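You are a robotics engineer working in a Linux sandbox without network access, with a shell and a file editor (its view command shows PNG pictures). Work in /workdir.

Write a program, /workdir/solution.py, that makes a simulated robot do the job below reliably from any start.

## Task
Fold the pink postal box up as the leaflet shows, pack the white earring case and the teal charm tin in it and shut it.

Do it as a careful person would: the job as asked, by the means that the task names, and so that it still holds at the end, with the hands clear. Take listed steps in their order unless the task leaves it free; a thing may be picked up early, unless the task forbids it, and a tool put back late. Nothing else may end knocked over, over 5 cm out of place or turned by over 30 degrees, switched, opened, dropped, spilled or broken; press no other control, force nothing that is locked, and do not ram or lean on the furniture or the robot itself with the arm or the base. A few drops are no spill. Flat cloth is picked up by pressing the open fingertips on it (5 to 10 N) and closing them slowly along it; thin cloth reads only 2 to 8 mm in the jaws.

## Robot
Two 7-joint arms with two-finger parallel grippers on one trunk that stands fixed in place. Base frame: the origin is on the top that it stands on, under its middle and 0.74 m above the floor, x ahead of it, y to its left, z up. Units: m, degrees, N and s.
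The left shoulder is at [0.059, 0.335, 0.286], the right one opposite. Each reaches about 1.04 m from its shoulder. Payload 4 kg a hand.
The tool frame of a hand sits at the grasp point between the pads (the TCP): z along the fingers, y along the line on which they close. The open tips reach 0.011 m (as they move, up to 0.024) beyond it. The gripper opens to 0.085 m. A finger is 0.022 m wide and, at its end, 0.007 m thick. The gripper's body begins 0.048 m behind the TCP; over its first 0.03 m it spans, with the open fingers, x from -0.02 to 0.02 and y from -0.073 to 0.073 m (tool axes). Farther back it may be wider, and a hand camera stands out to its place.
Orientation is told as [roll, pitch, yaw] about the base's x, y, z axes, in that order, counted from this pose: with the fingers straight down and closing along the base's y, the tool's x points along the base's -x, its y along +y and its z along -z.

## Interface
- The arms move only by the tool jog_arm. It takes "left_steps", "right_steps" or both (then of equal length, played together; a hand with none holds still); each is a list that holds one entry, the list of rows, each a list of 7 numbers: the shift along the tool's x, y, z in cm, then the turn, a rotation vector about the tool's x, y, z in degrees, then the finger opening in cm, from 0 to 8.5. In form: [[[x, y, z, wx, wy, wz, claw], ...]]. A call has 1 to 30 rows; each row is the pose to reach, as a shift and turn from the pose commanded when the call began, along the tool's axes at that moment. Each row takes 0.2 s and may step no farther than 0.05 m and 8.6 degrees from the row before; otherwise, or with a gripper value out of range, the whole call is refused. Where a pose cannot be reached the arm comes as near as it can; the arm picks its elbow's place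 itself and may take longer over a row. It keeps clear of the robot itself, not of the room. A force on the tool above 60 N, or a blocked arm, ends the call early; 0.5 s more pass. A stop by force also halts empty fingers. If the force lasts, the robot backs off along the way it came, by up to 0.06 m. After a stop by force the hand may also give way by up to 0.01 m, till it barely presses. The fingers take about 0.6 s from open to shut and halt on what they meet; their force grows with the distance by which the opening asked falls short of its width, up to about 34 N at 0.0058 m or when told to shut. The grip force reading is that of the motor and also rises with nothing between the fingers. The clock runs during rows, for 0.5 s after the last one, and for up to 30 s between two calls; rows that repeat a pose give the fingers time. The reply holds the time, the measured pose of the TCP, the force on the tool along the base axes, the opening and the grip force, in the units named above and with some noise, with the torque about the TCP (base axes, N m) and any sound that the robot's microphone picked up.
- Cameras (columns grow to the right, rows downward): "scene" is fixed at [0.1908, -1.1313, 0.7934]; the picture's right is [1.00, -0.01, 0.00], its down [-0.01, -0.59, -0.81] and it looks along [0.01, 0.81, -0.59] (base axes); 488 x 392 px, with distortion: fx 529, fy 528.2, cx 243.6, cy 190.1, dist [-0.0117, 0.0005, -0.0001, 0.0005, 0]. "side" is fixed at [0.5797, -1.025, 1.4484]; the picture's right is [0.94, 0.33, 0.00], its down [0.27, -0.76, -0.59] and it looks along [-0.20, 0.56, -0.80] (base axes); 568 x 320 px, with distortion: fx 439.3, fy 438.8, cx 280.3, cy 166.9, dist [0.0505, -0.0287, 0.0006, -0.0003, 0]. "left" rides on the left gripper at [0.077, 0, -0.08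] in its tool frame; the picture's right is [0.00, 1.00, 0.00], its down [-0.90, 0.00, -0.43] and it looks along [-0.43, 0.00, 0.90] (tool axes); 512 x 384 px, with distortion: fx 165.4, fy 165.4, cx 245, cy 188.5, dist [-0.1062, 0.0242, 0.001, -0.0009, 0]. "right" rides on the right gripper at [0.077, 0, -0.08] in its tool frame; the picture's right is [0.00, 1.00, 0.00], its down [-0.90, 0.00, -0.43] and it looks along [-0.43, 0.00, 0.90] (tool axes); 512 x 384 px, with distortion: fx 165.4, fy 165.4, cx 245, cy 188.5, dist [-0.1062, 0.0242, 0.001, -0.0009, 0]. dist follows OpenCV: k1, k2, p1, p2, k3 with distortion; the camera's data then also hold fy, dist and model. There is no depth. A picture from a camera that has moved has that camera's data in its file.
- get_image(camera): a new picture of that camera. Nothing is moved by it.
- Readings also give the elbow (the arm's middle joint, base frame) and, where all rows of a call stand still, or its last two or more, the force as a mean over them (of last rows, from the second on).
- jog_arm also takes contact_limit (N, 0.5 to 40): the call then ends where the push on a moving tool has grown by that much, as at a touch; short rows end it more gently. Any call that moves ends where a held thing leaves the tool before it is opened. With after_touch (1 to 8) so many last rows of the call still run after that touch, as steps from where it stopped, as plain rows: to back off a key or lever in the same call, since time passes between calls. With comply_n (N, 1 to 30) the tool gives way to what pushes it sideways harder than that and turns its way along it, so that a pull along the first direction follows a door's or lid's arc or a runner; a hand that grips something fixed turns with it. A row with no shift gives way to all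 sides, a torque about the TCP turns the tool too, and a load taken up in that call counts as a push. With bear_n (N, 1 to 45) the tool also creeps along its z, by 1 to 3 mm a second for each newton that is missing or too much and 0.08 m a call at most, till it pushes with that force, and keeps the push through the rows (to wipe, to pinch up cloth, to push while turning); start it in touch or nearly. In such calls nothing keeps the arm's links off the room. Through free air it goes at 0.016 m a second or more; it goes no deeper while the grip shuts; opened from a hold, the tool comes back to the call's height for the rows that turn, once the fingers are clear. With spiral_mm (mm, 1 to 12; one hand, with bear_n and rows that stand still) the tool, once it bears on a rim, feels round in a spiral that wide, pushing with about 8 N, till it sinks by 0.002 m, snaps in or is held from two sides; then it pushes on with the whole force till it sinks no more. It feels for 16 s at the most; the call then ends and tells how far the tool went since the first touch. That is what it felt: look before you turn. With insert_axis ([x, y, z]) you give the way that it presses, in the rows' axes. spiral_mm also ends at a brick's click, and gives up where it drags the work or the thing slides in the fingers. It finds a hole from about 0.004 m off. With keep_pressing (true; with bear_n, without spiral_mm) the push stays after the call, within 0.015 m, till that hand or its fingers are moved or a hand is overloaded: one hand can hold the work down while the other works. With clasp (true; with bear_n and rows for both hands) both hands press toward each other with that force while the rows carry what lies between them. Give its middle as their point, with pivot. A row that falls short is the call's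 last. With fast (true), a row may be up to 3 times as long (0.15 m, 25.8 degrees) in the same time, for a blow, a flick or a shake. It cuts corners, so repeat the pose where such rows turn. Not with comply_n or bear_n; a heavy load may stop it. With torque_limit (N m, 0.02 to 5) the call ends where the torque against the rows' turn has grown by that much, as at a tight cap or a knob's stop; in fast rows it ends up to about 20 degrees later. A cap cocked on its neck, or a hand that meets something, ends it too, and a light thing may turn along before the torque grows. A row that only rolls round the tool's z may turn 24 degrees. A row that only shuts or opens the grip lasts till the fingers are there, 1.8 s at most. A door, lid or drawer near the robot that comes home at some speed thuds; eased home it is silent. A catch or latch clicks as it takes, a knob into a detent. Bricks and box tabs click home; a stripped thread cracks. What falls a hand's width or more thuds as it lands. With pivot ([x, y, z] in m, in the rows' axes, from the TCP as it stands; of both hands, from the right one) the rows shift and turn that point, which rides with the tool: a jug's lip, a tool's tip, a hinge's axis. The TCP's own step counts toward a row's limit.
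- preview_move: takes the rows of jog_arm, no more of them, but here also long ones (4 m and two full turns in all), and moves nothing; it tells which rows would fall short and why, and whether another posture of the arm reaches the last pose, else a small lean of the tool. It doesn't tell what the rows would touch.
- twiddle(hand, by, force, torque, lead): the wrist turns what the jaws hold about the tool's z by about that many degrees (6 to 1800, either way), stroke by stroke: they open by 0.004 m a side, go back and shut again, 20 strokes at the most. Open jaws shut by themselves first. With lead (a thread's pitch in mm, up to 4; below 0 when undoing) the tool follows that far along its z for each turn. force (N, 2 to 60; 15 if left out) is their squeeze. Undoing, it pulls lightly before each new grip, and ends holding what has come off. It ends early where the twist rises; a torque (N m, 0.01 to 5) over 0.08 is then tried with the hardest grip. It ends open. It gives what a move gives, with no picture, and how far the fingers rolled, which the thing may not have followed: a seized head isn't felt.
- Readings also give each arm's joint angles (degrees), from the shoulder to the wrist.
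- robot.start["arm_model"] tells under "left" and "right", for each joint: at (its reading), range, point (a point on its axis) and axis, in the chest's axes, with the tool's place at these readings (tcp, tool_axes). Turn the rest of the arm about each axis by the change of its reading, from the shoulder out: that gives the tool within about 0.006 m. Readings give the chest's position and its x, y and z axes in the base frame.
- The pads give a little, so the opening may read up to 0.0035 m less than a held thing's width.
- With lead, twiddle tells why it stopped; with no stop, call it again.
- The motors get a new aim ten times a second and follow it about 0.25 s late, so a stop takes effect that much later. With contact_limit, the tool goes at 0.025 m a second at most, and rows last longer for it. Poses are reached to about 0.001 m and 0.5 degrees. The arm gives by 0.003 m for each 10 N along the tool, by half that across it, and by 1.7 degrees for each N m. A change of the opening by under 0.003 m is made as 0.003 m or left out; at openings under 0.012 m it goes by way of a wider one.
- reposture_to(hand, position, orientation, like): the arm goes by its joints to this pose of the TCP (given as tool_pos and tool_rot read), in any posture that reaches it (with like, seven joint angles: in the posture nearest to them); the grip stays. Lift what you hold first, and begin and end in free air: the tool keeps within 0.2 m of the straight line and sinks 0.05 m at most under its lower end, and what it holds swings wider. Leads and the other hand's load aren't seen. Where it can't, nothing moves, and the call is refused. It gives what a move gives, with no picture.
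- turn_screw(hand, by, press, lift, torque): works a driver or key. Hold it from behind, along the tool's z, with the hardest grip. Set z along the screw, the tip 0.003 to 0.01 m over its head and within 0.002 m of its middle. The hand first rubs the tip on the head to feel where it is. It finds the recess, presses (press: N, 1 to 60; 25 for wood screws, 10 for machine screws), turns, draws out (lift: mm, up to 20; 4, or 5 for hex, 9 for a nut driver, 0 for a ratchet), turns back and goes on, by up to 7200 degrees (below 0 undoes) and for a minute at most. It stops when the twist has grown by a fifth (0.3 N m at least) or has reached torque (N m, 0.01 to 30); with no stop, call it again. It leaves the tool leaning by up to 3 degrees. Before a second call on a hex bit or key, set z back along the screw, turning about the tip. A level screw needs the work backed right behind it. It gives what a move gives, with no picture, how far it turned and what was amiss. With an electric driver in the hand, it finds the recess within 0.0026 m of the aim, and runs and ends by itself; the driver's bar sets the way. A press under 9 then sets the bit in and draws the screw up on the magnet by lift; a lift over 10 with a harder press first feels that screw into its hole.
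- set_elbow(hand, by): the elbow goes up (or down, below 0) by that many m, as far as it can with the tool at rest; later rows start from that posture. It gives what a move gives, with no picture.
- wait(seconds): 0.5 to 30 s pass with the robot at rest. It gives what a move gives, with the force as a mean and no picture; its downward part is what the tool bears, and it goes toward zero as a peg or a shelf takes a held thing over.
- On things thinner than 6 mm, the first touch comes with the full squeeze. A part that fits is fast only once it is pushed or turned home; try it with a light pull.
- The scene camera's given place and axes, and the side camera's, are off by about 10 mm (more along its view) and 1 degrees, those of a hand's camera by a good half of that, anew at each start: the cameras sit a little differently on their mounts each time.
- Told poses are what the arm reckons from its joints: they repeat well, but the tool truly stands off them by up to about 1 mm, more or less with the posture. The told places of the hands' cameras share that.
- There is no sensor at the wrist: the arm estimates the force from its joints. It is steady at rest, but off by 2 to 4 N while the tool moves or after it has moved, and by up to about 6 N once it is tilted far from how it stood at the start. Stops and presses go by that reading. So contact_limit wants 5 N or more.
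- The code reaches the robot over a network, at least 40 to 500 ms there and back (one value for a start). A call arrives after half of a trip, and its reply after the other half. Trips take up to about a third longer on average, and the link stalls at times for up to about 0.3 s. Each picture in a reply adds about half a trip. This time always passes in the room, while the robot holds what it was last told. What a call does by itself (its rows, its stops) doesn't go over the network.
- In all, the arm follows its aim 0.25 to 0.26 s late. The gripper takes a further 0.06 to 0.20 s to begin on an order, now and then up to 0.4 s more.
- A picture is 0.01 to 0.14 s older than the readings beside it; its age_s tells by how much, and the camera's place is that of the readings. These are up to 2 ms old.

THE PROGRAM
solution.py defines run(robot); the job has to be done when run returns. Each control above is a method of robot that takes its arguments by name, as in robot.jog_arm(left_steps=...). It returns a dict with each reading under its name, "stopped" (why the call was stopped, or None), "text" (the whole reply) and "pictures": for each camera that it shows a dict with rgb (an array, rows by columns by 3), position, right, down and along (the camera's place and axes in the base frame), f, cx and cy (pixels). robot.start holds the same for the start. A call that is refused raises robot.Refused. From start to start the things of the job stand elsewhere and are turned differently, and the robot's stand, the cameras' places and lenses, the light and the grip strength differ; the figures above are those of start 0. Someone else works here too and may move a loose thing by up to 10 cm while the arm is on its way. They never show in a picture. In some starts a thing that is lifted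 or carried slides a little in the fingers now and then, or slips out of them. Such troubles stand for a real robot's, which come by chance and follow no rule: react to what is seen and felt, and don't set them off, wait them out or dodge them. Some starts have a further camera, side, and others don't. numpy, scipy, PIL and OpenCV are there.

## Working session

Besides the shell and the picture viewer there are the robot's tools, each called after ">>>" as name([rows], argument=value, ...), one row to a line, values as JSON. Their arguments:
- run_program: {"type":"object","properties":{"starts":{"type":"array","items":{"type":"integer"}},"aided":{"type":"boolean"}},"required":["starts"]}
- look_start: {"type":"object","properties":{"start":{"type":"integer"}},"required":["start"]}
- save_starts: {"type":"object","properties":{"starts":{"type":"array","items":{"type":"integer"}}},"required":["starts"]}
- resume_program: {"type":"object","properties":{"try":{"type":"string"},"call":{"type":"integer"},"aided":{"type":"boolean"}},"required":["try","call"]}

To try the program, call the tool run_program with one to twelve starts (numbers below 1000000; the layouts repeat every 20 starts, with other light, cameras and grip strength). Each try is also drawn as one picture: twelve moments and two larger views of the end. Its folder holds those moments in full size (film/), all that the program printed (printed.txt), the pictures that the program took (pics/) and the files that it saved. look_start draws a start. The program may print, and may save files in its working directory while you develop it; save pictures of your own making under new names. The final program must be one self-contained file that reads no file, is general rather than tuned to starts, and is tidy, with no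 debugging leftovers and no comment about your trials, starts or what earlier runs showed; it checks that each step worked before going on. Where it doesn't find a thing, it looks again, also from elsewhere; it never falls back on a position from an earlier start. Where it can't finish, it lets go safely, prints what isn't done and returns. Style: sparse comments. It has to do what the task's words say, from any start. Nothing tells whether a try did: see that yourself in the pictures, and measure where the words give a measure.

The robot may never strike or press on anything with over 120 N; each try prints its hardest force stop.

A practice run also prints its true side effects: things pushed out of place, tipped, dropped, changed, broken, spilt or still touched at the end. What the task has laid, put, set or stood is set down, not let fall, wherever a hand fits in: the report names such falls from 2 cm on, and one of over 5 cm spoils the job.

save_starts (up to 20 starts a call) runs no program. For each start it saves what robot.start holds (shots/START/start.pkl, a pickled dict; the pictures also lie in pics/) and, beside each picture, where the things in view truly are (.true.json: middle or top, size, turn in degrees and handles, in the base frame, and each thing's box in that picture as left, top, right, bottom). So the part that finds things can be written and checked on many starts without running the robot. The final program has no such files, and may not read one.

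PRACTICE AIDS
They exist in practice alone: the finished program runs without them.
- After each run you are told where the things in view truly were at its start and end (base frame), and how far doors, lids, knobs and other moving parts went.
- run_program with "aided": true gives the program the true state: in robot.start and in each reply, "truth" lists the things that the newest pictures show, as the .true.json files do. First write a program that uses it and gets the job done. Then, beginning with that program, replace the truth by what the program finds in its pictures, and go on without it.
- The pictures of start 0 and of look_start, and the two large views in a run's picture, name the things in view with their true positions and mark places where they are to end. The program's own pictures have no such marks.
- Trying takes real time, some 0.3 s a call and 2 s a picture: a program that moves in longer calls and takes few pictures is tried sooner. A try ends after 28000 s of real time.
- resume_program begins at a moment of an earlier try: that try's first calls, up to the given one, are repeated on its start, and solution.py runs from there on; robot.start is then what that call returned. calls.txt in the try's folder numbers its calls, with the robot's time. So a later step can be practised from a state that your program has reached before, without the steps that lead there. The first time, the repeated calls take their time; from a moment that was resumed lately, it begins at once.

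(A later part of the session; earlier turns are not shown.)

```bash
cd /workdir && cat dev/c_job.py
```

```text
CLEAR, HIGH = 75.0, 185.0
TRAY_ASIDE = Place(290, 240, 90)
TURNING = Place(250, -100, 90)
FRONT_OUT = Place(300, 0, 90)
HALF_TURNED = Place(260, 20, 180)
LID_OUT = Place(197, 0, -90)
TIPPING = Place(200, -40, -135)
CLOSING = Place(250, -100, -103)
SLOTS = {CASE.name: 33, TIN.name: -33}
LATCHED = {"front": 90, "top": 82, "inner": 98, ("side", 1): 89, ("side", -1): 89, ("ear", 1, -1): 90, ("ear", -1, -1): 90}
RESTS = ({"tipped": 0}, {"tipped": 1})


def lid_at(back, lid, flap):
    return {"back": back, "lid": lid, "flap": flap, ("wing", 1): 85, ("wing", -1): 85}


class Panel(namedtuple("Panel", "box hinge out length camera")):
    """A panel that is folded up by the pad of the finger on its outer side."""

    def finger(self, angle, under, squeeze, lean, w, forward=0.0):
        """The pad reaches `under` past the free edge and is aimed `squeeze` toward the hinge."""
        along, outer = self.out * cos(angle) + Z * sin(angle), self.out * sin(angle) - Z * cos(angle)
        pad = self.out * sin(lean) + Z * cos(lean) if angle < 90 - lean else along
        tip = np.r_[self.hinge, CARD / 2] + along * (self.length - squeeze) + outer * CARD / 2 - pad * under
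        tip[2] = max(tip[2], 0.7 if angle else -under)
        leans = self.out[:2] * lean + forward * np.array([cos(self.camera), sin(self.camera)])
        return self.box.hand(tip, self.camera, leans, w, self.out)


class Job:
    def __init__(self, robot):
        self.arms = Arms(robot)
        self.eyes = Eyes(self.arms)
        self.attempt = 0
        self.box_home = self.tray_home = None

    @property
    def box(self):
        return place_of(self.eyes.box)

    @property
    def tray(self):
        tray, midway = self.eyes.things[TRAY.name], (self.tray_home.yaw + TRAY_ASIDE.yaw) / 2
        return tray._replace(yaw=midway + wrap(tray.yaw - midway, TRAY.period))

    def outward(self, h):
        return SIDE[h] * int(np.sign(self.box.R[1, 0]))

    def repeat(self, action, look, done, tries=4):
        """Acts and looks till the step is done."""
        for attempt in range(tries + 1):
            self.attempt = attempt
            if done():
                return
            if attempt == tries:
                raise Failed(f"it did not work in {tries} attempts")
            try:
                action()
            except Stopped as stop:
                print(f"Interrupted: {stop}")
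                self.arms.let_go()
            look()

    # Looking

    def overhead(self, x, y, camera=None):
        """Takes pictures with both cameras facing each other, or both on the `camera` side of their hands."""
        arms = self.arms

        def pose(h):
            facing, outward = (-90 * SIDE[h], 15 * SIDE[h]) if camera is None else (camera, 0)
            return arms.leaned(h, BASE.hand([x, y + 110 * SIDE[h] + outward, HIGH], facing, (4, outward)))

        arms.rise(HANDS, HIGH - 15, spread=True)
        arms.unwind()
        arms.fly({h: pose(h) for h in HANDS})
        return self.eyes.take()

    def survey(self):
        """Finds the flat blank and calibrates the hand cameras on it."""
        for x, y in ((280, 0), (300, -80), (360, 30)):
            views = self.overhead(x + 20, y, 0)
            self.eyes.search()
            for aside, camera in ((20, -85), (0, None), (-20, 85)):
                views += self.overhead(x, y + aside, camera)
            self.eyes.views = views
            if self.eyes.follow(calibrate=True):
                return
        raise Failed("the blank was not found")

    def seek(self, name, first, seen):
        for spot in (first, (310, 0, 0), (380, 110, 35), (330, -90, -35), (260, 130, -60)):
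            with suppress(Stopped):
                self.overhead(*spot)
                if seen():
                    return
        raise Failed(f"the {name} was not found")

    def look(self, *changed, guesses=({},)):
        spot = max(self.box.x, 270), np.clip(self.box.y, -110, 40)
        self.seek("box", spot, lambda: self.eyes.follow(changed, guesses))

    def find(self, thing, expected):
        spot = np.clip(expected.x, 265, 420), np.clip(expected.y, -110, 110), 0
        self.seek(thing.name, spot, lambda: self.eyes.find(thing))

    # Moving the tray and the box

    def approach(self, goals, height=CLEAR):
        """Brings hands over their goals, and a hand without one out of the way."""
        aside = {h: BASE.hand([375, 260 * SIDE[h] - 45, HIGH], 0) for h in HANDS if h not in goals}
        over = {h: shifted(pose, Z * (height - tip_of(pose)[2])) for h, pose in goals.items()}
        self.arms.fly({**aside, **over})

    def tray_way(self, goal):
        start, delay = self.tray, 0.4 * (goal == TRAY_ASIDE)
        return [Place(*(start + np.subtract(goal, start) * [f, f, np.clip(1.4 * f - delay, 0, 1)]))
                for f in np.linspace(0, 1, 15)]

    def slide_tray(self, goal):
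        arms, h, way = self.arms, "left", self.tray_way(goal)

        def grip(place, y, z=TRAY_FLOOR - 0.3, w=0):
            return place.hand([-52.5, y, z], -90, w=w)

        y = max(np.roll((0, -35, 35, -70, 70), self.attempt // 2),
                key=lambda y: min(256, *(arms.posture(h, grip(place, y))[0] for place in way)))
        self.approach({h: grip(way[0], y, w=20)}, 55)
        arms.move({h: grip(way[0], y, w=20)}, contact_limit=15)
        arms.move({h: [grip(way[0], y)] * 3})
        arms.check_grip(h, 6, "tray's rim")
        arms.move({h: [grip(place, y) for place in way]}, step=15, turn=6, carrying=True)
        arms.move({h: [grip(goal, y, w=20)] * 3 + [grip(goal, y, CLEAR, 20)]})

    def move_tray(self, goal):
        self.repeat(lambda: self.slide_tray(goal), lambda: self.find(TRAY, goal),
                    lambda: self.tray.near(goal, 15, 8, TRAY.period), 6)

    def drag(self, points, goal, top):
        """Slides the box under fingertips that press on it."""
        arms, box = self.arms, self.box
        change = np.subtract(goal, box)
        change[2] = wrap(change[2])

        def press(h, f, z):
            place = Place(*(box + 1.15 * f * change))
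            return BASE.hand(place.world([*points[h][:2], top + z]), (f - 0.5) * change[2], (10, 0))

        self.approach({h: press(h, 0, 0) for h in points})
        arms.move({h: press(h, 0, 6) for h in points}, contact_limit=15)
        arms.move({h: press(h, 0, -2) for h in points}, step=4)
        arms.move({h: [press(h, f, -2) for f in np.linspace(0, 1, 10)] for h in points}, step=12)
        self.eyes.box.update(zip(SPOT, box + 0.85 * change))
        arms.rise(points, CLEAR)

    def is_flat(self):
        return max(self.eyes.box[part] for part in PARTS) < 15

    def drag_blank(self, goal):
        box = self.box
        turn = wrap(goal.yaw - box.yaw)
        if abs(turn) < 4 or not self.is_flat():
            self.drag({"left": (0, 0)}, goal._replace(yaw=box.yaw), CARD)
        elif box.x < TURNING.x - 15 or box.y < TURNING.y - 15:
            self.drag({"left": (0, 0)}, Place(TURNING.x + 10, max(box.y, TURNING.y + 10), box.yaw), CARD)
        else:
            across = box.R.T @ rot(Z, -turn / 2) @ Y
            self.drag({h: 95 * SIDE[h] * across for h in HANDS}, goal, CARD)

    def bring_blank(self, shift=0, slack=2):
        goal = FRONT_OUT.at(0, -shift)
        self.repeat(lambda: self.drag_blank(goal), self.look,
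                    lambda: self.box.near(goal, 9 * slack, 4 * slack if self.is_flat() else 30), 10)

    def carry(self, *stops):
        """Takes the box by its front wall through (place, tilt about the back edge, dwell) stops."""
        arms, box, h = self.arms, self.eyes.box, "right"

        def grip(at, z=24, w=0):
            place = Place(*at[:3])
            pose, R = place.hand([0, -EAR_HINGE, z], 180, w=w), rot(place.R[:, 0], -at[3])
            hinge = place.world([0, HALF_DEPTH, CARD / 2])
            return Pose(hinge + R @ (pose.p - hinge), R @ pose.R, w)

        at = np.array([*self.box, box["tipped"] * box["back"]])
        above = grip(at, CLEAR, 36)
        self.approach({h: above}, tip_of(above)[2] + box["back"] / 2)
        arms.move({h: [above, grip(at, w=36)]}, contact_limit=15)
        arms.move({h: [grip(at)] * 3})
        arms.check_grip(h, 9.5, "front wall")
        for place, tilt, dwell in stops:
            change = np.array([*place, tilt]) - at
            change[2] = wrap(change[2] - 45) + 45
            steps = np.linspace(0, 1, 2 + int(norm(change[2:]) / 6.5))
            arms.move({h: [grip(at + f * change) for f in steps]}, step=15, carrying=True)
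            at = at + change
            box.update(zip(SPOT, at))
            if dwell:
                arms.wait(dwell)
        arms.move({h: [grip(at, w=36)] * 3 + [grip(at, CLEAR, 36)]}, step=20)

    def bring_box(self, station, shift=0, tipped=0):
        """Stands the box at the station, on its floor or tipped back onto its lid."""
        place = station.at(0, -shift)

        def carry():
            turning = abs(wrap(place.yaw - self.box.yaw)) > 120
            self.carry((self.box, 0, 0), *[(HALF_TURNED, 0, 0)] * int(turning), (place, 0, 0),
                       (place, tipped * (self.eyes.box["back"] + 3), 0))

        self.repeat(carry, lambda: self.look(guesses=RESTS),
                    lambda: self.box.near(place, 15, 7) and self.eyes.box["tipped"] == tipped)

    # Folding

    def holder(self, h, x, y, camera, lean=12):
        """Leans away from the other hand, and toward the camera to keep the wrist bent."""
        k = self.outward(h)
        return self.box.hand([k * x, y, CARD], camera, (k * lean + 10 * cos(camera), 10 * sin(camera)))

    def begin(self, worker, start, hold, press, height=CLEAR):
        """Brings the worker to `start` while the other hand presses the card down with `press` newtons."""
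        arms, goals = self.arms, {OTHER[worker]: hold, worker: start}
        self.approach(goals, height)
        arms.move({h: shifted(pose, Z * 8) for h, pose in goals.items()}, contact_limit=15)
        arms.move({OTHER[worker]: shifted(hold, -Z * press / 3), worker: start}, step=4)

    def fold_up(self, h, part, panel, hold, top, squeeze=9, dwell=5):
        """Lifts the edge by friction till it stays off the table, then bends it over from underneath."""
        arms, at = self.arms, panel.finger
        low = max(15, self.eyes.box[part] - 15)
        if low > 15:
            self.begin(h, at(low, 12, -4, 15, 40, 3), hold, 25, panel.length + 25)
        else:
            squeeze += (0, 2, -1.5, 4, 1)[self.attempt]
            self.begin(h, at(0, 3.5, -8, 9, 60), hold, 30)
            if part == "front":
                # The long panel slips off the very tip: prop its edge up a little first.
                arms.move({h: at(0, 3.5, squeeze, 9, 60)}, step=10)
                arms.move({h: [at(3, 1, squeeze, 9, 60), at(3, 1, -8, 9, 60), at(0, 3.5, -8, 9, 60)]}, step=4)
            arms.move({h: at(0, 3.5, squeeze, 9, 60)}, step=10)
            arms.move({h: [at(a, 1, squeeze * (1 - a / 200), 9, 60) for a in (*range(10, 71, 10), 60, 50)]}, step=7)
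            arms.move({h: [at(45, 1, -12, 10, 60), at(15, 6, -12, 15, 45, 3), at(low, 12, -4, 15, 40, 3)]}, step=10)
        arms.move({h: [at(a, 12, 2.5 * (a < 60), 14 + a / 16, 30, 4 + a / 19) for a in np.linspace(low + 10, top, 13)]})
        arms.wait(dwell)
        arms.move({h: [at(a, 6, 0, 20, 40, 10) for a in np.linspace(top - 15, top - 70, 5)]})
        if top < 130:
            arms.move({h: at(top - 70, 6, -12, 20, 40, 10)})
        arms.rise(HANDS, panel.length + 25)

    def fold_side(self, h):
        k = self.outward(h)
        panel = Panel(self.box, (k * HALF_WIDTH, -25), k * X, WALL, -90)
        self.fold_up(h, ("side", k), panel, self.holder(OTHER[h], 24, 33, -90), 150, dwell=9)

    def fold_front(self):
        panel = Panel(self.box, (-10, -HALF_DEPTH), -Y, FRONT_END - HALF_DEPTH, 180)
        self.fold_up("right", "front", panel, self.holder("left", 32, 54, 180, 16), 97, 6, 3)

    def fold_wing(self, h):
        k = self.outward(h)
        panel = Panel(self.box, (k * WING_HINGE, 188), k * X, FLAP, 90)
        self.fold_up(h, ("wing", k), panel, self.holder(OTHER[h], 40, 141, 90, 15), 151, dwell=6)

    def fold_flap(self):
        # Creased only lightly: its spring against the front wall keeps the lid shut.
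        panel = Panel(self.box, (10, FLAP_HINGE), Y, FLAP, 0)
        self.fold_up("right", "flap", panel, self.holder("left", 32, 143, 165, 8), 120, dwell=1)

    def fold_ear(self, h, end):
        arms, k = self.arms, self.outward(h)
        up, inward = np.array([k * cos(86), 0, sin(86)]), np.array([-k * sin(86), 0, cos(86)])
        corner = np.array([k * HALF_WIDTH, end * EAR_HINGE, CARD / 2])

        def at(angle, gap=0.0, radius=36.0, height=14.0, lean=4.0):
            along, outer = end * Y * cos(angle) + inward * sin(angle), end * Y * sin(angle) - inward * cos(angle)
            gap += CARD / 2 + 11 * abs(sin(angle)) + 13 * abs(cos(angle))
            return self.box.hand(corner + up * height + along * radius + outer * gap, 90 * end, (k * lean, end * 4))

        # The push starts low and far out, or the side would give way instead of the ear.
        self.begin(h, at(0, 17, 50, 7, 14), self.holder(OTHER[h], 25, 45 if end < 0 else -25, 90 * end), 18)
        arms.move({h: [at(a, -6, 50, 7, 14) for a in (0, 15, 30)] + [at(a) for a in range(63, 154, 15)]}, step=15)
        arms.wait(4)
        way = [at(a) for a in range(135, 44, -15)]
        if end < 0:
            # The side is still loose and sags: stand it up again.
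            way += [at(0, 15)] + [at(0, gap, -20, 30) for gap in (15, -5, -5, 8)]
        arms.move({h: way}, step=25)
        arms.rise(HANDS, CLEAR)

    def fold(self, part, least, bring, action, *arguments):
        def look():
            self.look(part, guesses=RESTS)
            # An edge that lies flush with the table's cannot be caught.
            bring(shift=30 * (self.eyes.box[part] < 8 and self.attempt % 2 == 0))

        self.repeat(lambda: action(*arguments), look, lambda: self.eyes.box[part] > least - 2 * self.attempt, 5)

    def roll_front(self):
        """Rolls the inner wall over the ears, squeezes it upright and presses its tabs into the slots."""
        arms, box, h, x = self.arms, self.box, "right", -10

        def roll(angle, lean, wall=88):
            top = np.array([x, -HALF_DEPTH - WALL * cos(wall), CARD / 2 + WALL * sin(wall)])
            gap = np.interp(angle, (-30, 30, 90), (14, 6, 2))
            tip = top + rot(X, -0.62 * angle) @ [0, 0, 6.8] + rot(X, -angle) @ [0, -gap, 32]
            w = (tip[1] + 70) / cos(lean)
            return box.hand(tip, 180, (0, -lean), w if w > 18 else 0, Y)

        first, hold = roll(-62, 34, 28), self.holder("left", 32, 54, 180, 16)
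        if self.eyes.box["top"] + self.eyes.box["inner"] < 40:
            self.begin(h, shifted(first, -30 * box.R[:, 1]), hold, 27, 115)
            arms.move({h: [first, roll(-40, 38, 48), roll(-15, 42, 68), roll(5, 42, 82)]
                       + [roll(25, 42), roll(45, 42), roll(60, 40)]}, step=8)
        else:
            # Creased by an earlier attempt: the outer finger raises the wall.
            self.begin(h, box.hand([x, -150, 25], 180, (0, -42), 60, -Y), hold, 27, 135)
            arms.move({h: box.hand([x, -69, 32], 180, (0, -42), 60, -Y)}, step=10)
        arms.move({h: [roll(*at) for at in zip(range(75, 151, 15), (37, 34, 30, 24, 17, 9))]}, step=6)
        arms.move({h: [box.hand([x, y, z], 180, w=34, finger=Y) for y, z in ((-37, 10), (-36, 4.5))]}, step=4)
        for y, w in ((-54, 26), (-56, 20), (-58, 12), (-60, 0), (-63, 0)):
            arms.move({h: [box.hand([x, y, 5], 180, w=w)] * 2})
        for y in (-64, -66, -62, -67):
            if arms.opening(h) > 10.5:
                arms.move({h: [box.hand([x, y, 5], 180)] * 6})
        squeezed = 7 < arms.opening(h) < 16
        arms.move({h: [box.hand([x, -EAR_HINGE, z], 180, w=30 if squeezed else 70) for z in (7, 7, 7, 90)]}, step=20)
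        if squeezed:
            arms.move({h: [box.hand([0, -EAR_HINGE, z], 180) for z in (90, 90, 90, 60)]})
            arms.move({h: box.hand([0, -EAR_HINGE, 49], 180)}, step=4)
        arms.rise(HANDS, CLEAR)

    def raise_back(self):
        self.carry((self.box, 0, 0), (TIPPING, 0, 0), (TIPPING, 90, 5), (TIPPING, 0, 0), (LID_OUT, 0, 0), (LID_OUT, 45, 0))

    # Packing and shutting

    def put_in(self, thing):
        arms, eyes, box, h = self.arms, self.eyes, self.box, "left"
        item, width = eyes.things[thing.name], np.ptp(thing.outline[:, 0])
        slot = box.at(SLOTS[thing.name], 2)
        obstacles, wide = eyes.obstacles(thing), width + 16

        def grip(place, z, camera, lean, w=width - 8):
            leans = lean * cos(camera), lean * sin(camera)
            return BASE.hand([place.x, place.y, z + 7], camera, leans, width)._replace(w=w)

        def merit(choice):
            low, high = (grip(item, z, *choice, wide) for z in (eyes.ground(item), CLEAR))
            room = min(8, clearance(low, obstacles), clearance(high, obstacles))
            return 20 * arms.reaches(h, low) + room - abs(wrap(choice[0])) / 90 - abs(choice[1] - 16) / 15

        cameras = item.yaw + np.arange(0, 360, thing.period)
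        camera, lean = max(((camera, lean) for camera in cameras for lean in (-20, 0, 16, 26)), key=merit)
        self.approach({h: grip(item, 0, camera, lean, wide)}, 85)
        eyes.take([h])
        if not eyes.find(thing) or not eyes.things[thing.name].near(item, 10, 8, thing.period):
            raise Stopped(f"the {thing.name} is no longer where it was")
        item = eyes.things[thing.name]
        arms.move({h: grip(item, 50, camera, lean, wide)}, step=20)
        arms.move({h: grip(item, eyes.ground(item), camera, lean, wide)}, contact_limit=12)
        arms.move({h: [grip(item, eyes.ground(item), camera, lean)] * 3})
        arms.check_grip(h, width, thing.name)
        # The thing travels low and is lifted only to cross the wall.
        stop, height = (box.at(-135, 2), 38) if box.local(item.origin)[0] < -150 else (slot, 66)
        arms.move({h: grip(item, height, camera, lean)}, step=20, carrying=True)
        arms.fly({h: grip(stop, height, slot.yaw, lean)})
        arms.check_grip(h, width, thing.name)
        arms.move({h: [grip(*at, slot.yaw, lean) for at in ((stop, 66), (slot, 66), (slot, 62))]}, carrying=True)
        arms.move({h: grip(slot, CARD - 1, slot.yaw, lean)}, carrying=True, contact_limit=12)
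        arms.move({h: [grip(slot, CARD - 1, slot.yaw, lean, width + 8)] * 2})
        arms.rise([h], 95)

    def is_packed(self, thing):
        x, y, _ = self.box.local(self.eyes.things[thing.name].origin)
        return abs(x - SLOTS[thing.name]) < 11 and abs(y) < 16

    def push_lid(self):
        """One hand pushes the lid over; the other holds the rim, then stops the box, then tucks the flap in."""
        arms, box, h, helper = self.arms, self.box, "right", "left"

        def push(wall, lid, radius, gap=0.0, lean=44):
            angle, lean = wall + lid, lean - lid / 3.5
            gap += CARD / 2 + 11 * abs(sin(angle + lean))
            hinge = np.array([20, HALF_DEPTH + WALL * cos(wall), CARD / 2 + WALL * sin(wall)])
            return box.hand(hinge + rot(X, angle) @ [0, radius, -gap], 90, (lid / 6, lean))

        def rim(x, y, z, lean=27):
            return box.hand([x, y, z], 90, (lean / 4 - 13, -lean))

        wall = min(self.eyes.box["back"], 42) - 4
        self.approach({h: push(wall, 0, 190, 40, 30), helper: rim(-10, -66, 55)}, HIGH - 10)
        arms.fly({h: push(wall, 0, 190, 40, 30), helper: rim(-10, -66, 85)})
        arms.fly({h: push(wall, 0, 45, 30), helper: rim(-10, -66, 63)})
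        arms.move({helper: rim(-10, -66, 48)}, step=4)
        arms.move({h: [push(wall, 15, 30 + wall / 4) for wall in (30, 40, 50, 60, 75, 90)]
                   + [push(90, 35, 56), push(90, 48, 60)]}, step=10)
        arms.move({helper: [rim(-10, -66, 60), rim(15, -85, 56), rim(15, -82, 42), rim(15, -78, 42)]}, step=10)
        arms.move({h: push(90, 63, 64)}, step=6)
        arms.move({helper: [rim(-10, -100, 50), rim(-40, -105, 55, 8), rim(-40, -100, 76, 8)]}, step=20)
        arms.move({helper: [rim(-40, *at) for at in ((-88, 72, 8), (-78, 62, 8), (-66, 59, 12), (-58, 58, 18),
                                                     (-58, 54, 18))]}, step=5)
        arms.move({h: [push(90, lid, 43 + lid / 3) for lid in (70, 77)]}, step=4, contact_limit=25)
        arms.move({helper: [rim(-40, -61, 61, 18), rim(-40, -105, 76, 18)]}, step=10)
        arms.move({h: [push(90, 84, 71), push(90, 90, 74, -5)]}, step=3, contact_limit=25)
        arms.wait(5)
        arms.rise(HANDS, CLEAR)

    def look_at_lid(self):
        ajar = [lid_at(back, lid, 62) for back in (40, 52, 65, 90) for lid in (0, 15, 30, 45, 60, 75)]
        from_the_side = max(self.box.x + 30, 270), min(self.box.y + 200, 110), 0
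        self.seek("box", from_the_side, lambda: self.eyes.follow(guesses=[lid_at(90, 92, 88), *ajar]))

    # The steps of the job

    def lay_out(self):
        self.arms.fly({h: BASE.hand([400, 190 * SIDE[h], 250], 0) for h in HANDS})
        self.survey()
        self.find(TRAY, Place(330, 100, 0))
        self.find(TRAY, self.eyes.things[TRAY.name])
        tray = self.eyes.things[TRAY.name]
        facing = heading(self.arms.shoulder["left"] - tray.origin) % 360
        self.box_home, self.tray_home = self.box, tray._replace(yaw=facing + wrap(tray.yaw - facing, TRAY.period))
        self.move_tray(TRAY_ASIDE)
        self.bring_blank(slack=1)
        self.survey()

    def fold_sides(self):
        for h in HANDS:
            self.fold(("side", self.outward(h)), 82, self.bring_blank, self.fold_side, h)
        for h in HANDS:
            self.fold(("ear", self.outward(h), -1), 74, self.bring_blank, self.fold_ear, h, -1)

    def lock_front(self):
        def look():
            if self.arms.clicks:
                self.eyes.box.update(LATCHED)
                self.eyes.locked.update(LATCHED)
                self.look()
            else:
                self.look("front", guesses=[dict(front=front, top=a, inner=a) for front in (45, 65, 88) for a in (4, 30, 55, 88)])

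        def roll():
            self.fold("front", 32, self.bring_blank, self.fold_front)
            self.arms.clicks = 0
            self.roll_front()

        self.repeat(roll, look, lambda: self.eyes.locked)

    def fold_back(self):
        box, ready = self.eyes.box, partial(self.bring_box, LID_OUT)
        ready()
        for h in HANDS:
            self.fold(("ear", self.outward(h), 1), 76, ready, self.fold_ear, h, 1)
        guesses = [dict(rest, back=back) for rest in RESTS for back in (0, 20, 42, 55)]
        self.repeat(self.raise_back, lambda: self.look("back", guesses=guesses), lambda: box["back"] > 34)

    def fold_lid(self):
        ready = partial(self.bring_box, LID_OUT, tipped=1)
        ready()
        for h in HANDS:
            self.fold(("wing", self.outward(h)), 83, ready, self.fold_wing, h)
        self.fold("flap", 48, ready, self.fold_flap)

    def pack(self):
        def look():
            self.look(guesses=RESTS)
            for thing in (CASE, TIN):
                if not (self.eyes.find(thing) and self.is_packed(thing)):
                    self.find(thing, self.eyes.things.get(thing.name, self.tray))

        def put_next_in():
            if self.box.near(CLOSING, 40, 20):
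                self.put_in(TIN if self.is_packed(CASE) else CASE)
            else:
                self.bring_box(CLOSING)

        self.bring_box(CLOSING)
        look()
        self.repeat(put_next_in, look, lambda: self.is_packed(CASE) and self.is_packed(TIN), 10)

    def shut(self):
        def push_lid():
            if not self.box.near(CLOSING, 30, 14):
                self.bring_box(CLOSING)
            self.push_lid()

        self.repeat(push_lid, self.look_at_lid, lambda: self.eyes.box["back"] + self.eyes.box["lid"] > 175 - self.attempt)

    def return_tray(self):
        rim = along_edges(at_height(TRAY.outline, 0))[0]

        def gap(box):
            swept = box.local(np.concatenate([place.world(rim) for place in self.tray_way(self.tray_home)]))
            return np.linalg.norm(np.maximum(abs(swept[:, :2]) - (HALF_WIDTH, HALF_DEPTH), 0), axis=1).min()

        def make_room():
            way = [Place(x, y, self.box.yaw) for x, y, _ in np.linspace(self.box, self.box_home, 12)]
            self.drag({"left": (0, 0)}, max(way, key=lambda box: min(gap(box), 40)), WALL + 1)

        self.find(TRAY, self.tray)
        self.repeat(make_room, self.look_at_lid, lambda: gap(self.box) > 20 or self.box.near(self.box_home, 15))
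        self.move_tray(self.tray_home)
        self.look_at_lid()
        self.shut()


def run(robot):
    job = Job(robot)
    steps = [("lay the blank out", job.lay_out),
             ("fold the sides and the front ears", job.fold_sides),
             ("fold and lock the front wall", job.lock_front),
             ("fold the back ears and the back wall", job.fold_back),
             ("fold the lid's wings and flap", job.fold_lid),
             ("pack the case and the tin", job.pack),
             ("shut the lid", job.shut),
             ("put the tray back and check the lid", job.return_tray)]
    for k, (_, step) in enumerate(steps):
        try:
            step()
        except (Failed, Stopped) as trouble:
            job.arms.let_go()
            print(f"Gave up, as {trouble}. Not done: {'; '.join(name for name, _ in steps[k:])}.")
            return
    print("The box is folded, packed and shut.")
```

```bash
cd /workdir && cat dev/b_eyes.py
```

```text
CARD = 3.0
HALF_WIDTH, HALF_DEPTH, WALL, EAR_HINGE = 81.5, 66.5, 51.1, 63.3
LID_HINGE, FLAP_HINGE, WING_HINGE, FLAP = 117.6, 240.6, 76.5, 41.5
INNER_HINGE, FRONT_END = 124.4, 172.0
TRAY_FLOOR = 8.0
SPOT = ("x", "y", "yaw")

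Part = namedtuple("Part", "parent out outline")
Thing = namedtuple("Thing", "name colour outline height period border")


def mirrored(half):
    return half + [(-x, y) for x, y in reversed(half)]


def blank_parts():
    """Each outline is the cut edge, from one end of the part's hinge to the other."""
    parts = {
        "floor": (None, Y, mirrored([(HALF_WIDTH, HALF_DEPTH), (HALF_WIDTH, -HALF_DEPTH)])),
        "front": ("floor", -Y, mirrored([(81, -HALF_DEPTH), (81, -LID_HINGE)])),
        "top": ("front", -Y, mirrored([(79, -LID_HINGE), (79, -INNER_HINGE)])),
        "inner": ("top", -Y, mirrored([(79, -INNER_HINGE), (76, -FRONT_END), (62, -FRONT_END), (59, -175.6),
                                       (29, -175.6), (26, -FRONT_END)])),
        "back": ("floor", Y, mirrored([(81, HALF_DEPTH), (81, LID_HINGE)])),
        "lid": ("back", Y, mirrored([(WING_HINGE, LID_HINGE), (WING_HINGE, FLAP_HINGE)])),
        "flap": ("lid", Y, mirrored([(71.5, FLAP_HINGE), (61, FLAP_HINGE + FLAP)])),
    }
    side = [(HALF_WIDTH, EAR_HINGE), (132.6, EAR_HINGE), (132.6, -EAR_HINGE), (HALF_WIDTH, -EAR_HINGE)]
    ear = [(84, EAR_HINGE), (84, 122), (122, 122), (130.6, 101), (130.6, EAR_HINGE)]
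    wing = [(WING_HINGE, 122), (90, 129), (104, 144), (118.3, 171), (118.3, 217.5), (WING_HINGE, 233.5)]
    for k in (1, -1):
        parts["side", k] = ("floor", k * X, np.multiply(side, (k, 1)))
        parts["wing", k] = ("lid", k * X, np.multiply(wing, (k, 1)))
        for end in (1, -1):
            parts["ear", k, end] = (("side", k), end * Y, np.multiply(ear, (k, end)))
    return {name: Part(parent, out, at_height(outline, CARD / 2)) for name, (parent, out, outline) in parts.items()}


def at_height(points, z):
    return np.c_[points, np.full(len(points), z)]


def along_edges(corners):
    """Points along a closed outline, with the direction along it and out of it at each."""
    hand = np.sign(np.cross(corners, np.roll(corners, -1, 0))[:, 2].sum())
    rows = []
    for a, b in zip(corners, np.roll(corners, -1, 0)):
        n = round(norm(b - a) / 5)
        rows += [(a + (b - a) * i / n, unit(b - a), hand * np.cross(unit(b - a), Z)) for i in range(n)]
    return np.array(rows).transpose(1, 0, 2)


PARTS = blank_parts()
EDGES = {name: along_edges(part.outline) for name, part in PARTS.items()}
TRAY = Thing("tray", "grey", np.array(mirrored([(55, 100), (55, -100)])), 12.0, 180, 55)
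CASE = Thing("earring case", "white", np.array(mirrored([(26, 26), (26, -26)])), 18.0, 90, 26)
TIN = Thing("charm tin", "teal", np.array([(27 * cos(a), 27 * sin(a)) for a in range(0, 360, 10)]), 17.0, 10, 7)


def place_of(state):
    return Place(*(state[key] for key in SPOT))


def part_frames(box):
    """Rotation and shift that take each part from the flat blank to where it is."""
    place, frames = place_of(box), {}
    for name, part in PARTS.items():
        R, shift = frames.get(part.parent, (place.R, place.origin))
        fold = rot(np.cross(part.out, Z), box[name] if part.parent else -box["tipped"] * box["back"])
        frames[name] = R @ fold, shift + R @ (part.outline[0] - fold @ part.outline[0])
    return frames


def box_faces(box, views):
    """For each view, the edges of the card's faces that are turned to it."""
    faces = [[] for _ in views]
    for name, (R, shift) in part_frames(box).items():
        edges = EDGES[name] @ R.T
        edges[0] += shift
        for view, seen in zip(views, faces):
            seen.append(edges.copy())
            seen[-1][0] += R[:, 2] * np.sign((view.position - edges[0, 0]) @ R[:, 2]) * CARD / 2
    return faces


def thing_faces(thing, sides, state, views):
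    """For each view, the outline of the thing's top, or of its top and `sides`."""
    place = place_of(state)
    edges = along_edges(at_height(thing.outline, state["z"] + thing.height)) @ place.R.T
    edges[0] += place.origin
    faces = [[edges.copy()] for _ in views]
    for view, (seen,) in zip(views, faces):
        seen[0, :, 2] -= thing.height * sides * (((view.position - edges[0]) * edges[2]).sum(1) > 0)
    return faces


def ramp(value, low, high):
    return np.clip((value - low) / (high - low), 0, 1).astype(np.float32)


class View:
    """A hand camera's picture."""

    def __init__(self, picture, pose, mount):
        self.mount = mount
        self.position = 1000 * np.array(picture["position"])
        self.axes = np.array([picture[key] for key in ("right", "down", "along")])
        self.focus = np.array([picture["f"], picture.get("fy", picture["f"])])
        self.centre = np.array([picture["cx"], picture["cy"]])
        self.distortion = picture.get("dist", np.zeros(5))
        rgb = cv2.GaussianBlur(picture["rgb"].astype(np.float32), (0, 0), 0.6)
        self.shape = rgb.shape[:2]
        finger = [(y + pose.w / 2, z) for y, z in ((0, -15), (0, 30), (18, 30), (20, -8), (45, -18))]
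        gripper = [(18, y, z) for y, z in mirrored(finger + [(90, -50), (130, -85)])]
        self.clear = 1 - self.filled([along_edges(np.array(gripper))[0] @ pose.R.T + pose.p])
        r, g, b = rgb.transpose(2, 0, 1)
        level, light = rgb.mean(2) + 20, rgb.min(2)
        red, blue = (r - g) / level, (b - g) / level
        # Sunlight can fill the red channel: take redness against the room that is left in it.
        full_red = (r - g) / np.minimum(0.37 * g + 4, 258 - g)
        wood = (self.clear > 0) & (blue < -0.15)
        wood_red, wood_blue, wood_light = (np.median(layer[wood if wood.any() else ...]) for layer in (red, blue, light))
        white = ramp(light, 0.9 * wood_light, min(1.9 * wood_light, 256)) * ramp(red, 0.45, 0.08)
        self.colours = {
            "pink": np.minimum(ramp(blue - wood_blue, 0, 0.25), ramp(full_red + 2.4 * blue, 0.05, 1.05)),
            "teal": ramp(red, 0, -0.5),
            "grey": np.minimum(ramp(red - blue, wood_red - wood_blue, 0.02), ramp(red + 0.7 * blue, 0.2, 0.05)),
            "white": cv2.morphologyEx(white, cv2.MORPH_CLOSE, np.ones((5, 5))),
        }
        self.cuts = cv2.morphologyEx(self.colours["pink"], cv2.MORPH_BLACKHAT, np.ones((7, 7))) * self.clear

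    def project(self, points):
        q = (points - self.position) @ self.axes.T - self.mount[:3]
        q = q + np.cross(np.radians(self.mount[3:]), q)
        p = np.clip(q[..., :2] / np.maximum(q[..., 2:], 5), -3, 3)
        k1, k2, p1, p2, k3 = self.distortion
        r2 = (p * p).sum(-1, keepdims=True)
        p = p * (1 + r2 * (k1 + r2 * (k2 + r2 * k3)) + 2 * (p @ [p2, p1])[..., None]) + r2 * [p2, p1]
        return p * self.focus + self.centre

    def filled(self, outlines):
        mask = np.zeros(self.shape, np.uint8)
        for outline in outlines:
            cv2.fillPoly(mask, [np.round(self.project(outline) * 8).astype(np.int32)], 1, shift=3)
        return mask

    @staticmethod
    def sample(layer, pixels):
        return cv2.remap(layer, pixels.astype(np.float32), None, cv2.INTER_LINEAR)

    def across(self, edges, offsets):
        """Pixels on short lines that cross the edges outward."""
        at, ahead, out = self.project(np.array([edges[0], edges[0] + edges[1], edges[0] + edges[2]]))
        normal = (ahead - at)[:, ::-1] * [1, -1]
        normal *= np.sign(((out - at) * normal).sum(1))[:, None] / (np.linalg.norm(normal, axis=1)[:, None] + 1e-9)
        return at[:, None] + normal[:, None] * np.array(offsets)[:, None], at, normal

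    def match(self, faces, colour, reach):
        """Finds the outline of the faces within `reach` pixels; also tells how many points were looked for."""
        edges, offsets = np.concatenate(faces, 1), np.arange(-reach - 2, reach + 2.1, 0.5)
        lines, at, normal = self.across(edges, offsets)
        covered = self.filled([face[0] for face in faces])
        wanted = self.sample(self.clear, lines).all(1) & ~self.sample(covered, (at + 3 * normal)[:, None]).any(1)
        profile = self.sample(self.colours[colour], lines)
        drop = profile[:, :-6] - profile[:, 6:]
        best = 1 + np.argmax((drop * (1 - 0.4 * (offsets[3:-3] / reach) ** 2))[:, 1:-1], 1)
        before, peak, after = (drop[np.arange(len(best)), best + i] for i in (-1, 0, 1))
        offset = offsets[best + 3] + np.clip((after - before) / (4 * np.maximum(2 * peak - before - after, 1e-3)), -0.3, 0.3)
        ok = wanted & (peak > 0.3)
        return ok, normal[ok], ((at * normal).sum(1) + offset)[ok], wanted.sum()


def fit(views, faces_of, colour, state, spreads, mounts=(), reaches=(6, 4, 3, 2)):
    """Moves the keys of `spreads` (and the camera mounts) till the outline lies on the pictures' edges.

    Returns the share of the outline that does."""
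    slots = [(state, key, state[key], spread) for key, spread in spreads.items()]
    slots += [(mount, i, 0.0, spread) for mount in mounts for i, spread in enumerate((5, 5, 10, 0.5, 0.5, 0.5))]

    def misses(values):
        for (store, key, start, spread), value in zip(slots, values):
            store[key] = start + spread * value
        parts = [(view.project(np.concatenate(faces, 1)[0, ok]) * normal).sum(1) - found
                 for view, faces, (ok, normal, found, _) in zip(views, faces_of(state, views), matches)]
        return np.concatenate(parts)

    values, unit_steps = np.zeros(len(slots)), np.eye(len(slots))
    for reach in reaches:
        matches = [view.match(faces, colour, reach) for view, faces in zip(views, faces_of(state, views))]
        miss = misses(values)
        slope = np.array([(misses(values + 0.01 * step) - miss) / 0.01 for step in unit_steps]).T
        change = np.zeros(len(slots))
        for _ in range(8):
            weighted = slope.T / (1 + ((miss + slope @ change) / (0.3 * reach)) ** 2)
            change = -np.linalg.solve(weighted @ slope + unit_steps, weighted @ miss + values)
        values = values + change
        miss = misses(values)
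    return (abs(miss) < 1.5).sum() / max(sum(match[3] for match in matches), 20)


class Eyes:
    def __init__(self, arms):
        self.arms = arms
        self.mounts = {h: np.zeros(6) for h in HANDS}
        self.box = dict.fromkeys([*SPOT, "tipped", *PARTS], 0.0)
        self.locked = set()
        self.things = {}
        self.views = []

    def take(self, hands=HANDS):
        self.arms.wait(0.5)
        self.views = [View(self.arms.robot.get_image(camera=h)["pictures"][h], self.arms.pose(h), self.mounts[h])
                      for h in hands]
        return self.views

    def overlap(self, box):
        both = either = 0
        for view, faces in zip(self.views, box_faces(box, self.views)):
            model, seen = view.filled([face[0] for face in faces]), view.colours["pink"] > 0.6
            both += np.count_nonzero(model & seen & view.clear)
            either += np.count_nonzero((model | seen) & view.clear)
        return both / max(either, 1)

    def climb(self, box, steps):
        best = self.overlap(box)
        for step in steps:
            for _ in range(8):
                before = best
                for key, by in (("x", step), ("x", -step), ("y", step), ("y", -step), ("yaw", step / 3), ("yaw", -step / 3)):
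                    other = {**box, key: box[key] + by}
                    score = self.overlap(other)
                    if score > best:
                        best, box = score, other
                if best == before:
                    break
        return box

    def search(self):
        """Looks for the box over the whole table, as folded as it was last seen."""
        cells = [(x, y) for x in range(80, 481, 80) for y in range(-280, 281, 80)]
        guesses = [{**self.box, "x": x, "y": y, "yaw": yaw} for x, y in cells for yaw in range(0, 360, 45)]
        guesses = [self.box] + sorted(guesses, key=self.overlap)[-6:]
        self.box.update(self.climb(max((self.climb(box, (30, 12)) for box in guesses), key=self.overlap), (5,)))

    def cut_edge(self, box, name):
        """How plainly the pictures show the part's cut edge where `box` has it."""
        (R, shift), part, edge = part_frames(box)[name], PARTS[name], EDGES[name][0]
        cut = edge[(edge - part.outline[0]) @ part.out > 10] @ R.T + shift
        return np.mean([view.sample(view.cuts, view.project(cut)[None]) for view in self.views])

    def sweep(self, name):
        def score(angle):
            box = {**self.box, name: angle}
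            return self.cut_edge(box, name) + 8 * self.overlap(box)

        self.box[name] = max(range(0, 112, 2), key=score)

    def follow(self, changed=(), guesses=({},), calibrate=False):
        """Brings the model of the box up to date; tells whether it agrees with the pictures."""
        known = dict(self.box)
        mounts = self.mounts.values() if calibrate else ()
        for lost in (False, True):
            if lost:
                self.search()
            self.box.update(max(guesses, key=lambda guess: self.overlap({**self.box, **guess})))
            for reaches in ((10, 6, 3), (4, 2, 2)):
                for name in changed:
                    self.sweep(name)
                loose = {name: 5.0 for name in PARTS if name not in self.locked and self.box[name] > 3}
                spreads = dict(loose, x=30.0, y=30.0, yaw=10.0)
                agreement = fit(self.views, box_faces, "pink", self.box, spreads, mounts, reaches)
            if agreement > 0.62:
                return True
            self.box.update(known)
            for mount in mounts:
                mount[:] = 0
        return False

    def colour_at(self, cells, colour, hidden):
        """The colour at the cells, or `hidden` where no picture shows them."""
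        total = seen = 0
        for view in self.views:
            pixels = view.project(cells)
            clear = view.sample(view.clear, pixels) * (view.position[2] / np.linalg.norm(cells - view.position, axis=2)) ** 3
            total, seen = total + view.sample(view.colours[colour], pixels) * clear, seen + clear
        return ((total + 1e-6 * hidden) / (seen + 1e-6)).astype(np.float32)

    def ground(self, place):
        """Height of what a small thing at this place lies on."""
        on_tray = (abs(self.things[TRAY.name].local(place.origin)[:2]) < TRAY.outline.max(0)).all()
        return TRAY_FLOOR if on_tray else CARD / 2

    def find(self, thing):
        """Notes where the thing lies; tells whether it is seen."""
        z = thing.height + (thing is not TRAY) * TRAY_FLOOR * 0.6
        cells = np.stack(np.meshgrid(np.arange(0, 680, 2.0), np.arange(-440, 500, 2.0), [z]), -1)[:, :, 0]
        surely, maybe = (self.colour_at(cells, thing.colour, hidden) for hidden in (0, 1))
        if thing is CASE:
            grey, teal = (self.colour_at(cells, colour, 1) for colour in ("grey", "teal"))
            surely, maybe = surely * grey - teal, maybe * grey
        half = int(np.linalg.norm(thing.outline, axis=1).max() / 2) + 10
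        guesses = []
        for yaw in range(0, thing.period, 10):
            inside = np.zeros((2 * half + 1,) * 2, np.float32)
            cv2.fillPoly(inside, [np.round(thing.outline @ rot(Z, yaw)[:2, :2].T / 2 + half).astype(np.int32)], 1)
            around = cv2.dilate(inside, cv2.getStructuringElement(cv2.MORPH_ELLIPSE, (15, 15))) - inside
            inside -= cv2.erode(inside, np.ones((thing.border, thing.border)))
            score = cv2.filter2D(surely, -1, inside / inside.sum()) - cv2.filter2D(maybe, -1, around / around.sum())
            guesses.append((score.max(), Place(*cells.reshape(-1, 3)[score.argmax(), :2], yaw)))
        guess, spreads = max(guesses)[1], dict(x=20.0, y=20.0, yaw=10.0)

        def refined(sides):
            state = dict(guess._asdict(), z=0.0 if thing is TRAY else self.ground(guess))
            return fit(self.views, partial(thing_faces, thing, sides), thing.colour, state, spreads), place_of(state)

        agreement, place = max(refined(True), refined(False))
        if agreement > 0.5:
            self.things[thing.name] = place
        return agreement > 0.5

    def obstacles(self, thing):
        """Points on the box and on the other thing to pack."""
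        other = TIN if thing is CASE else CASE
        place = self.things[other.name]
        rim = along_edges(at_height(other.outline, self.ground(place) + other.height))[0]
        edges = [EDGES[name][0] @ R.T + shift for name, (R, shift) in part_frames(self.box).items()]
        return np.concatenate(edges + [place.world(rim)])
```

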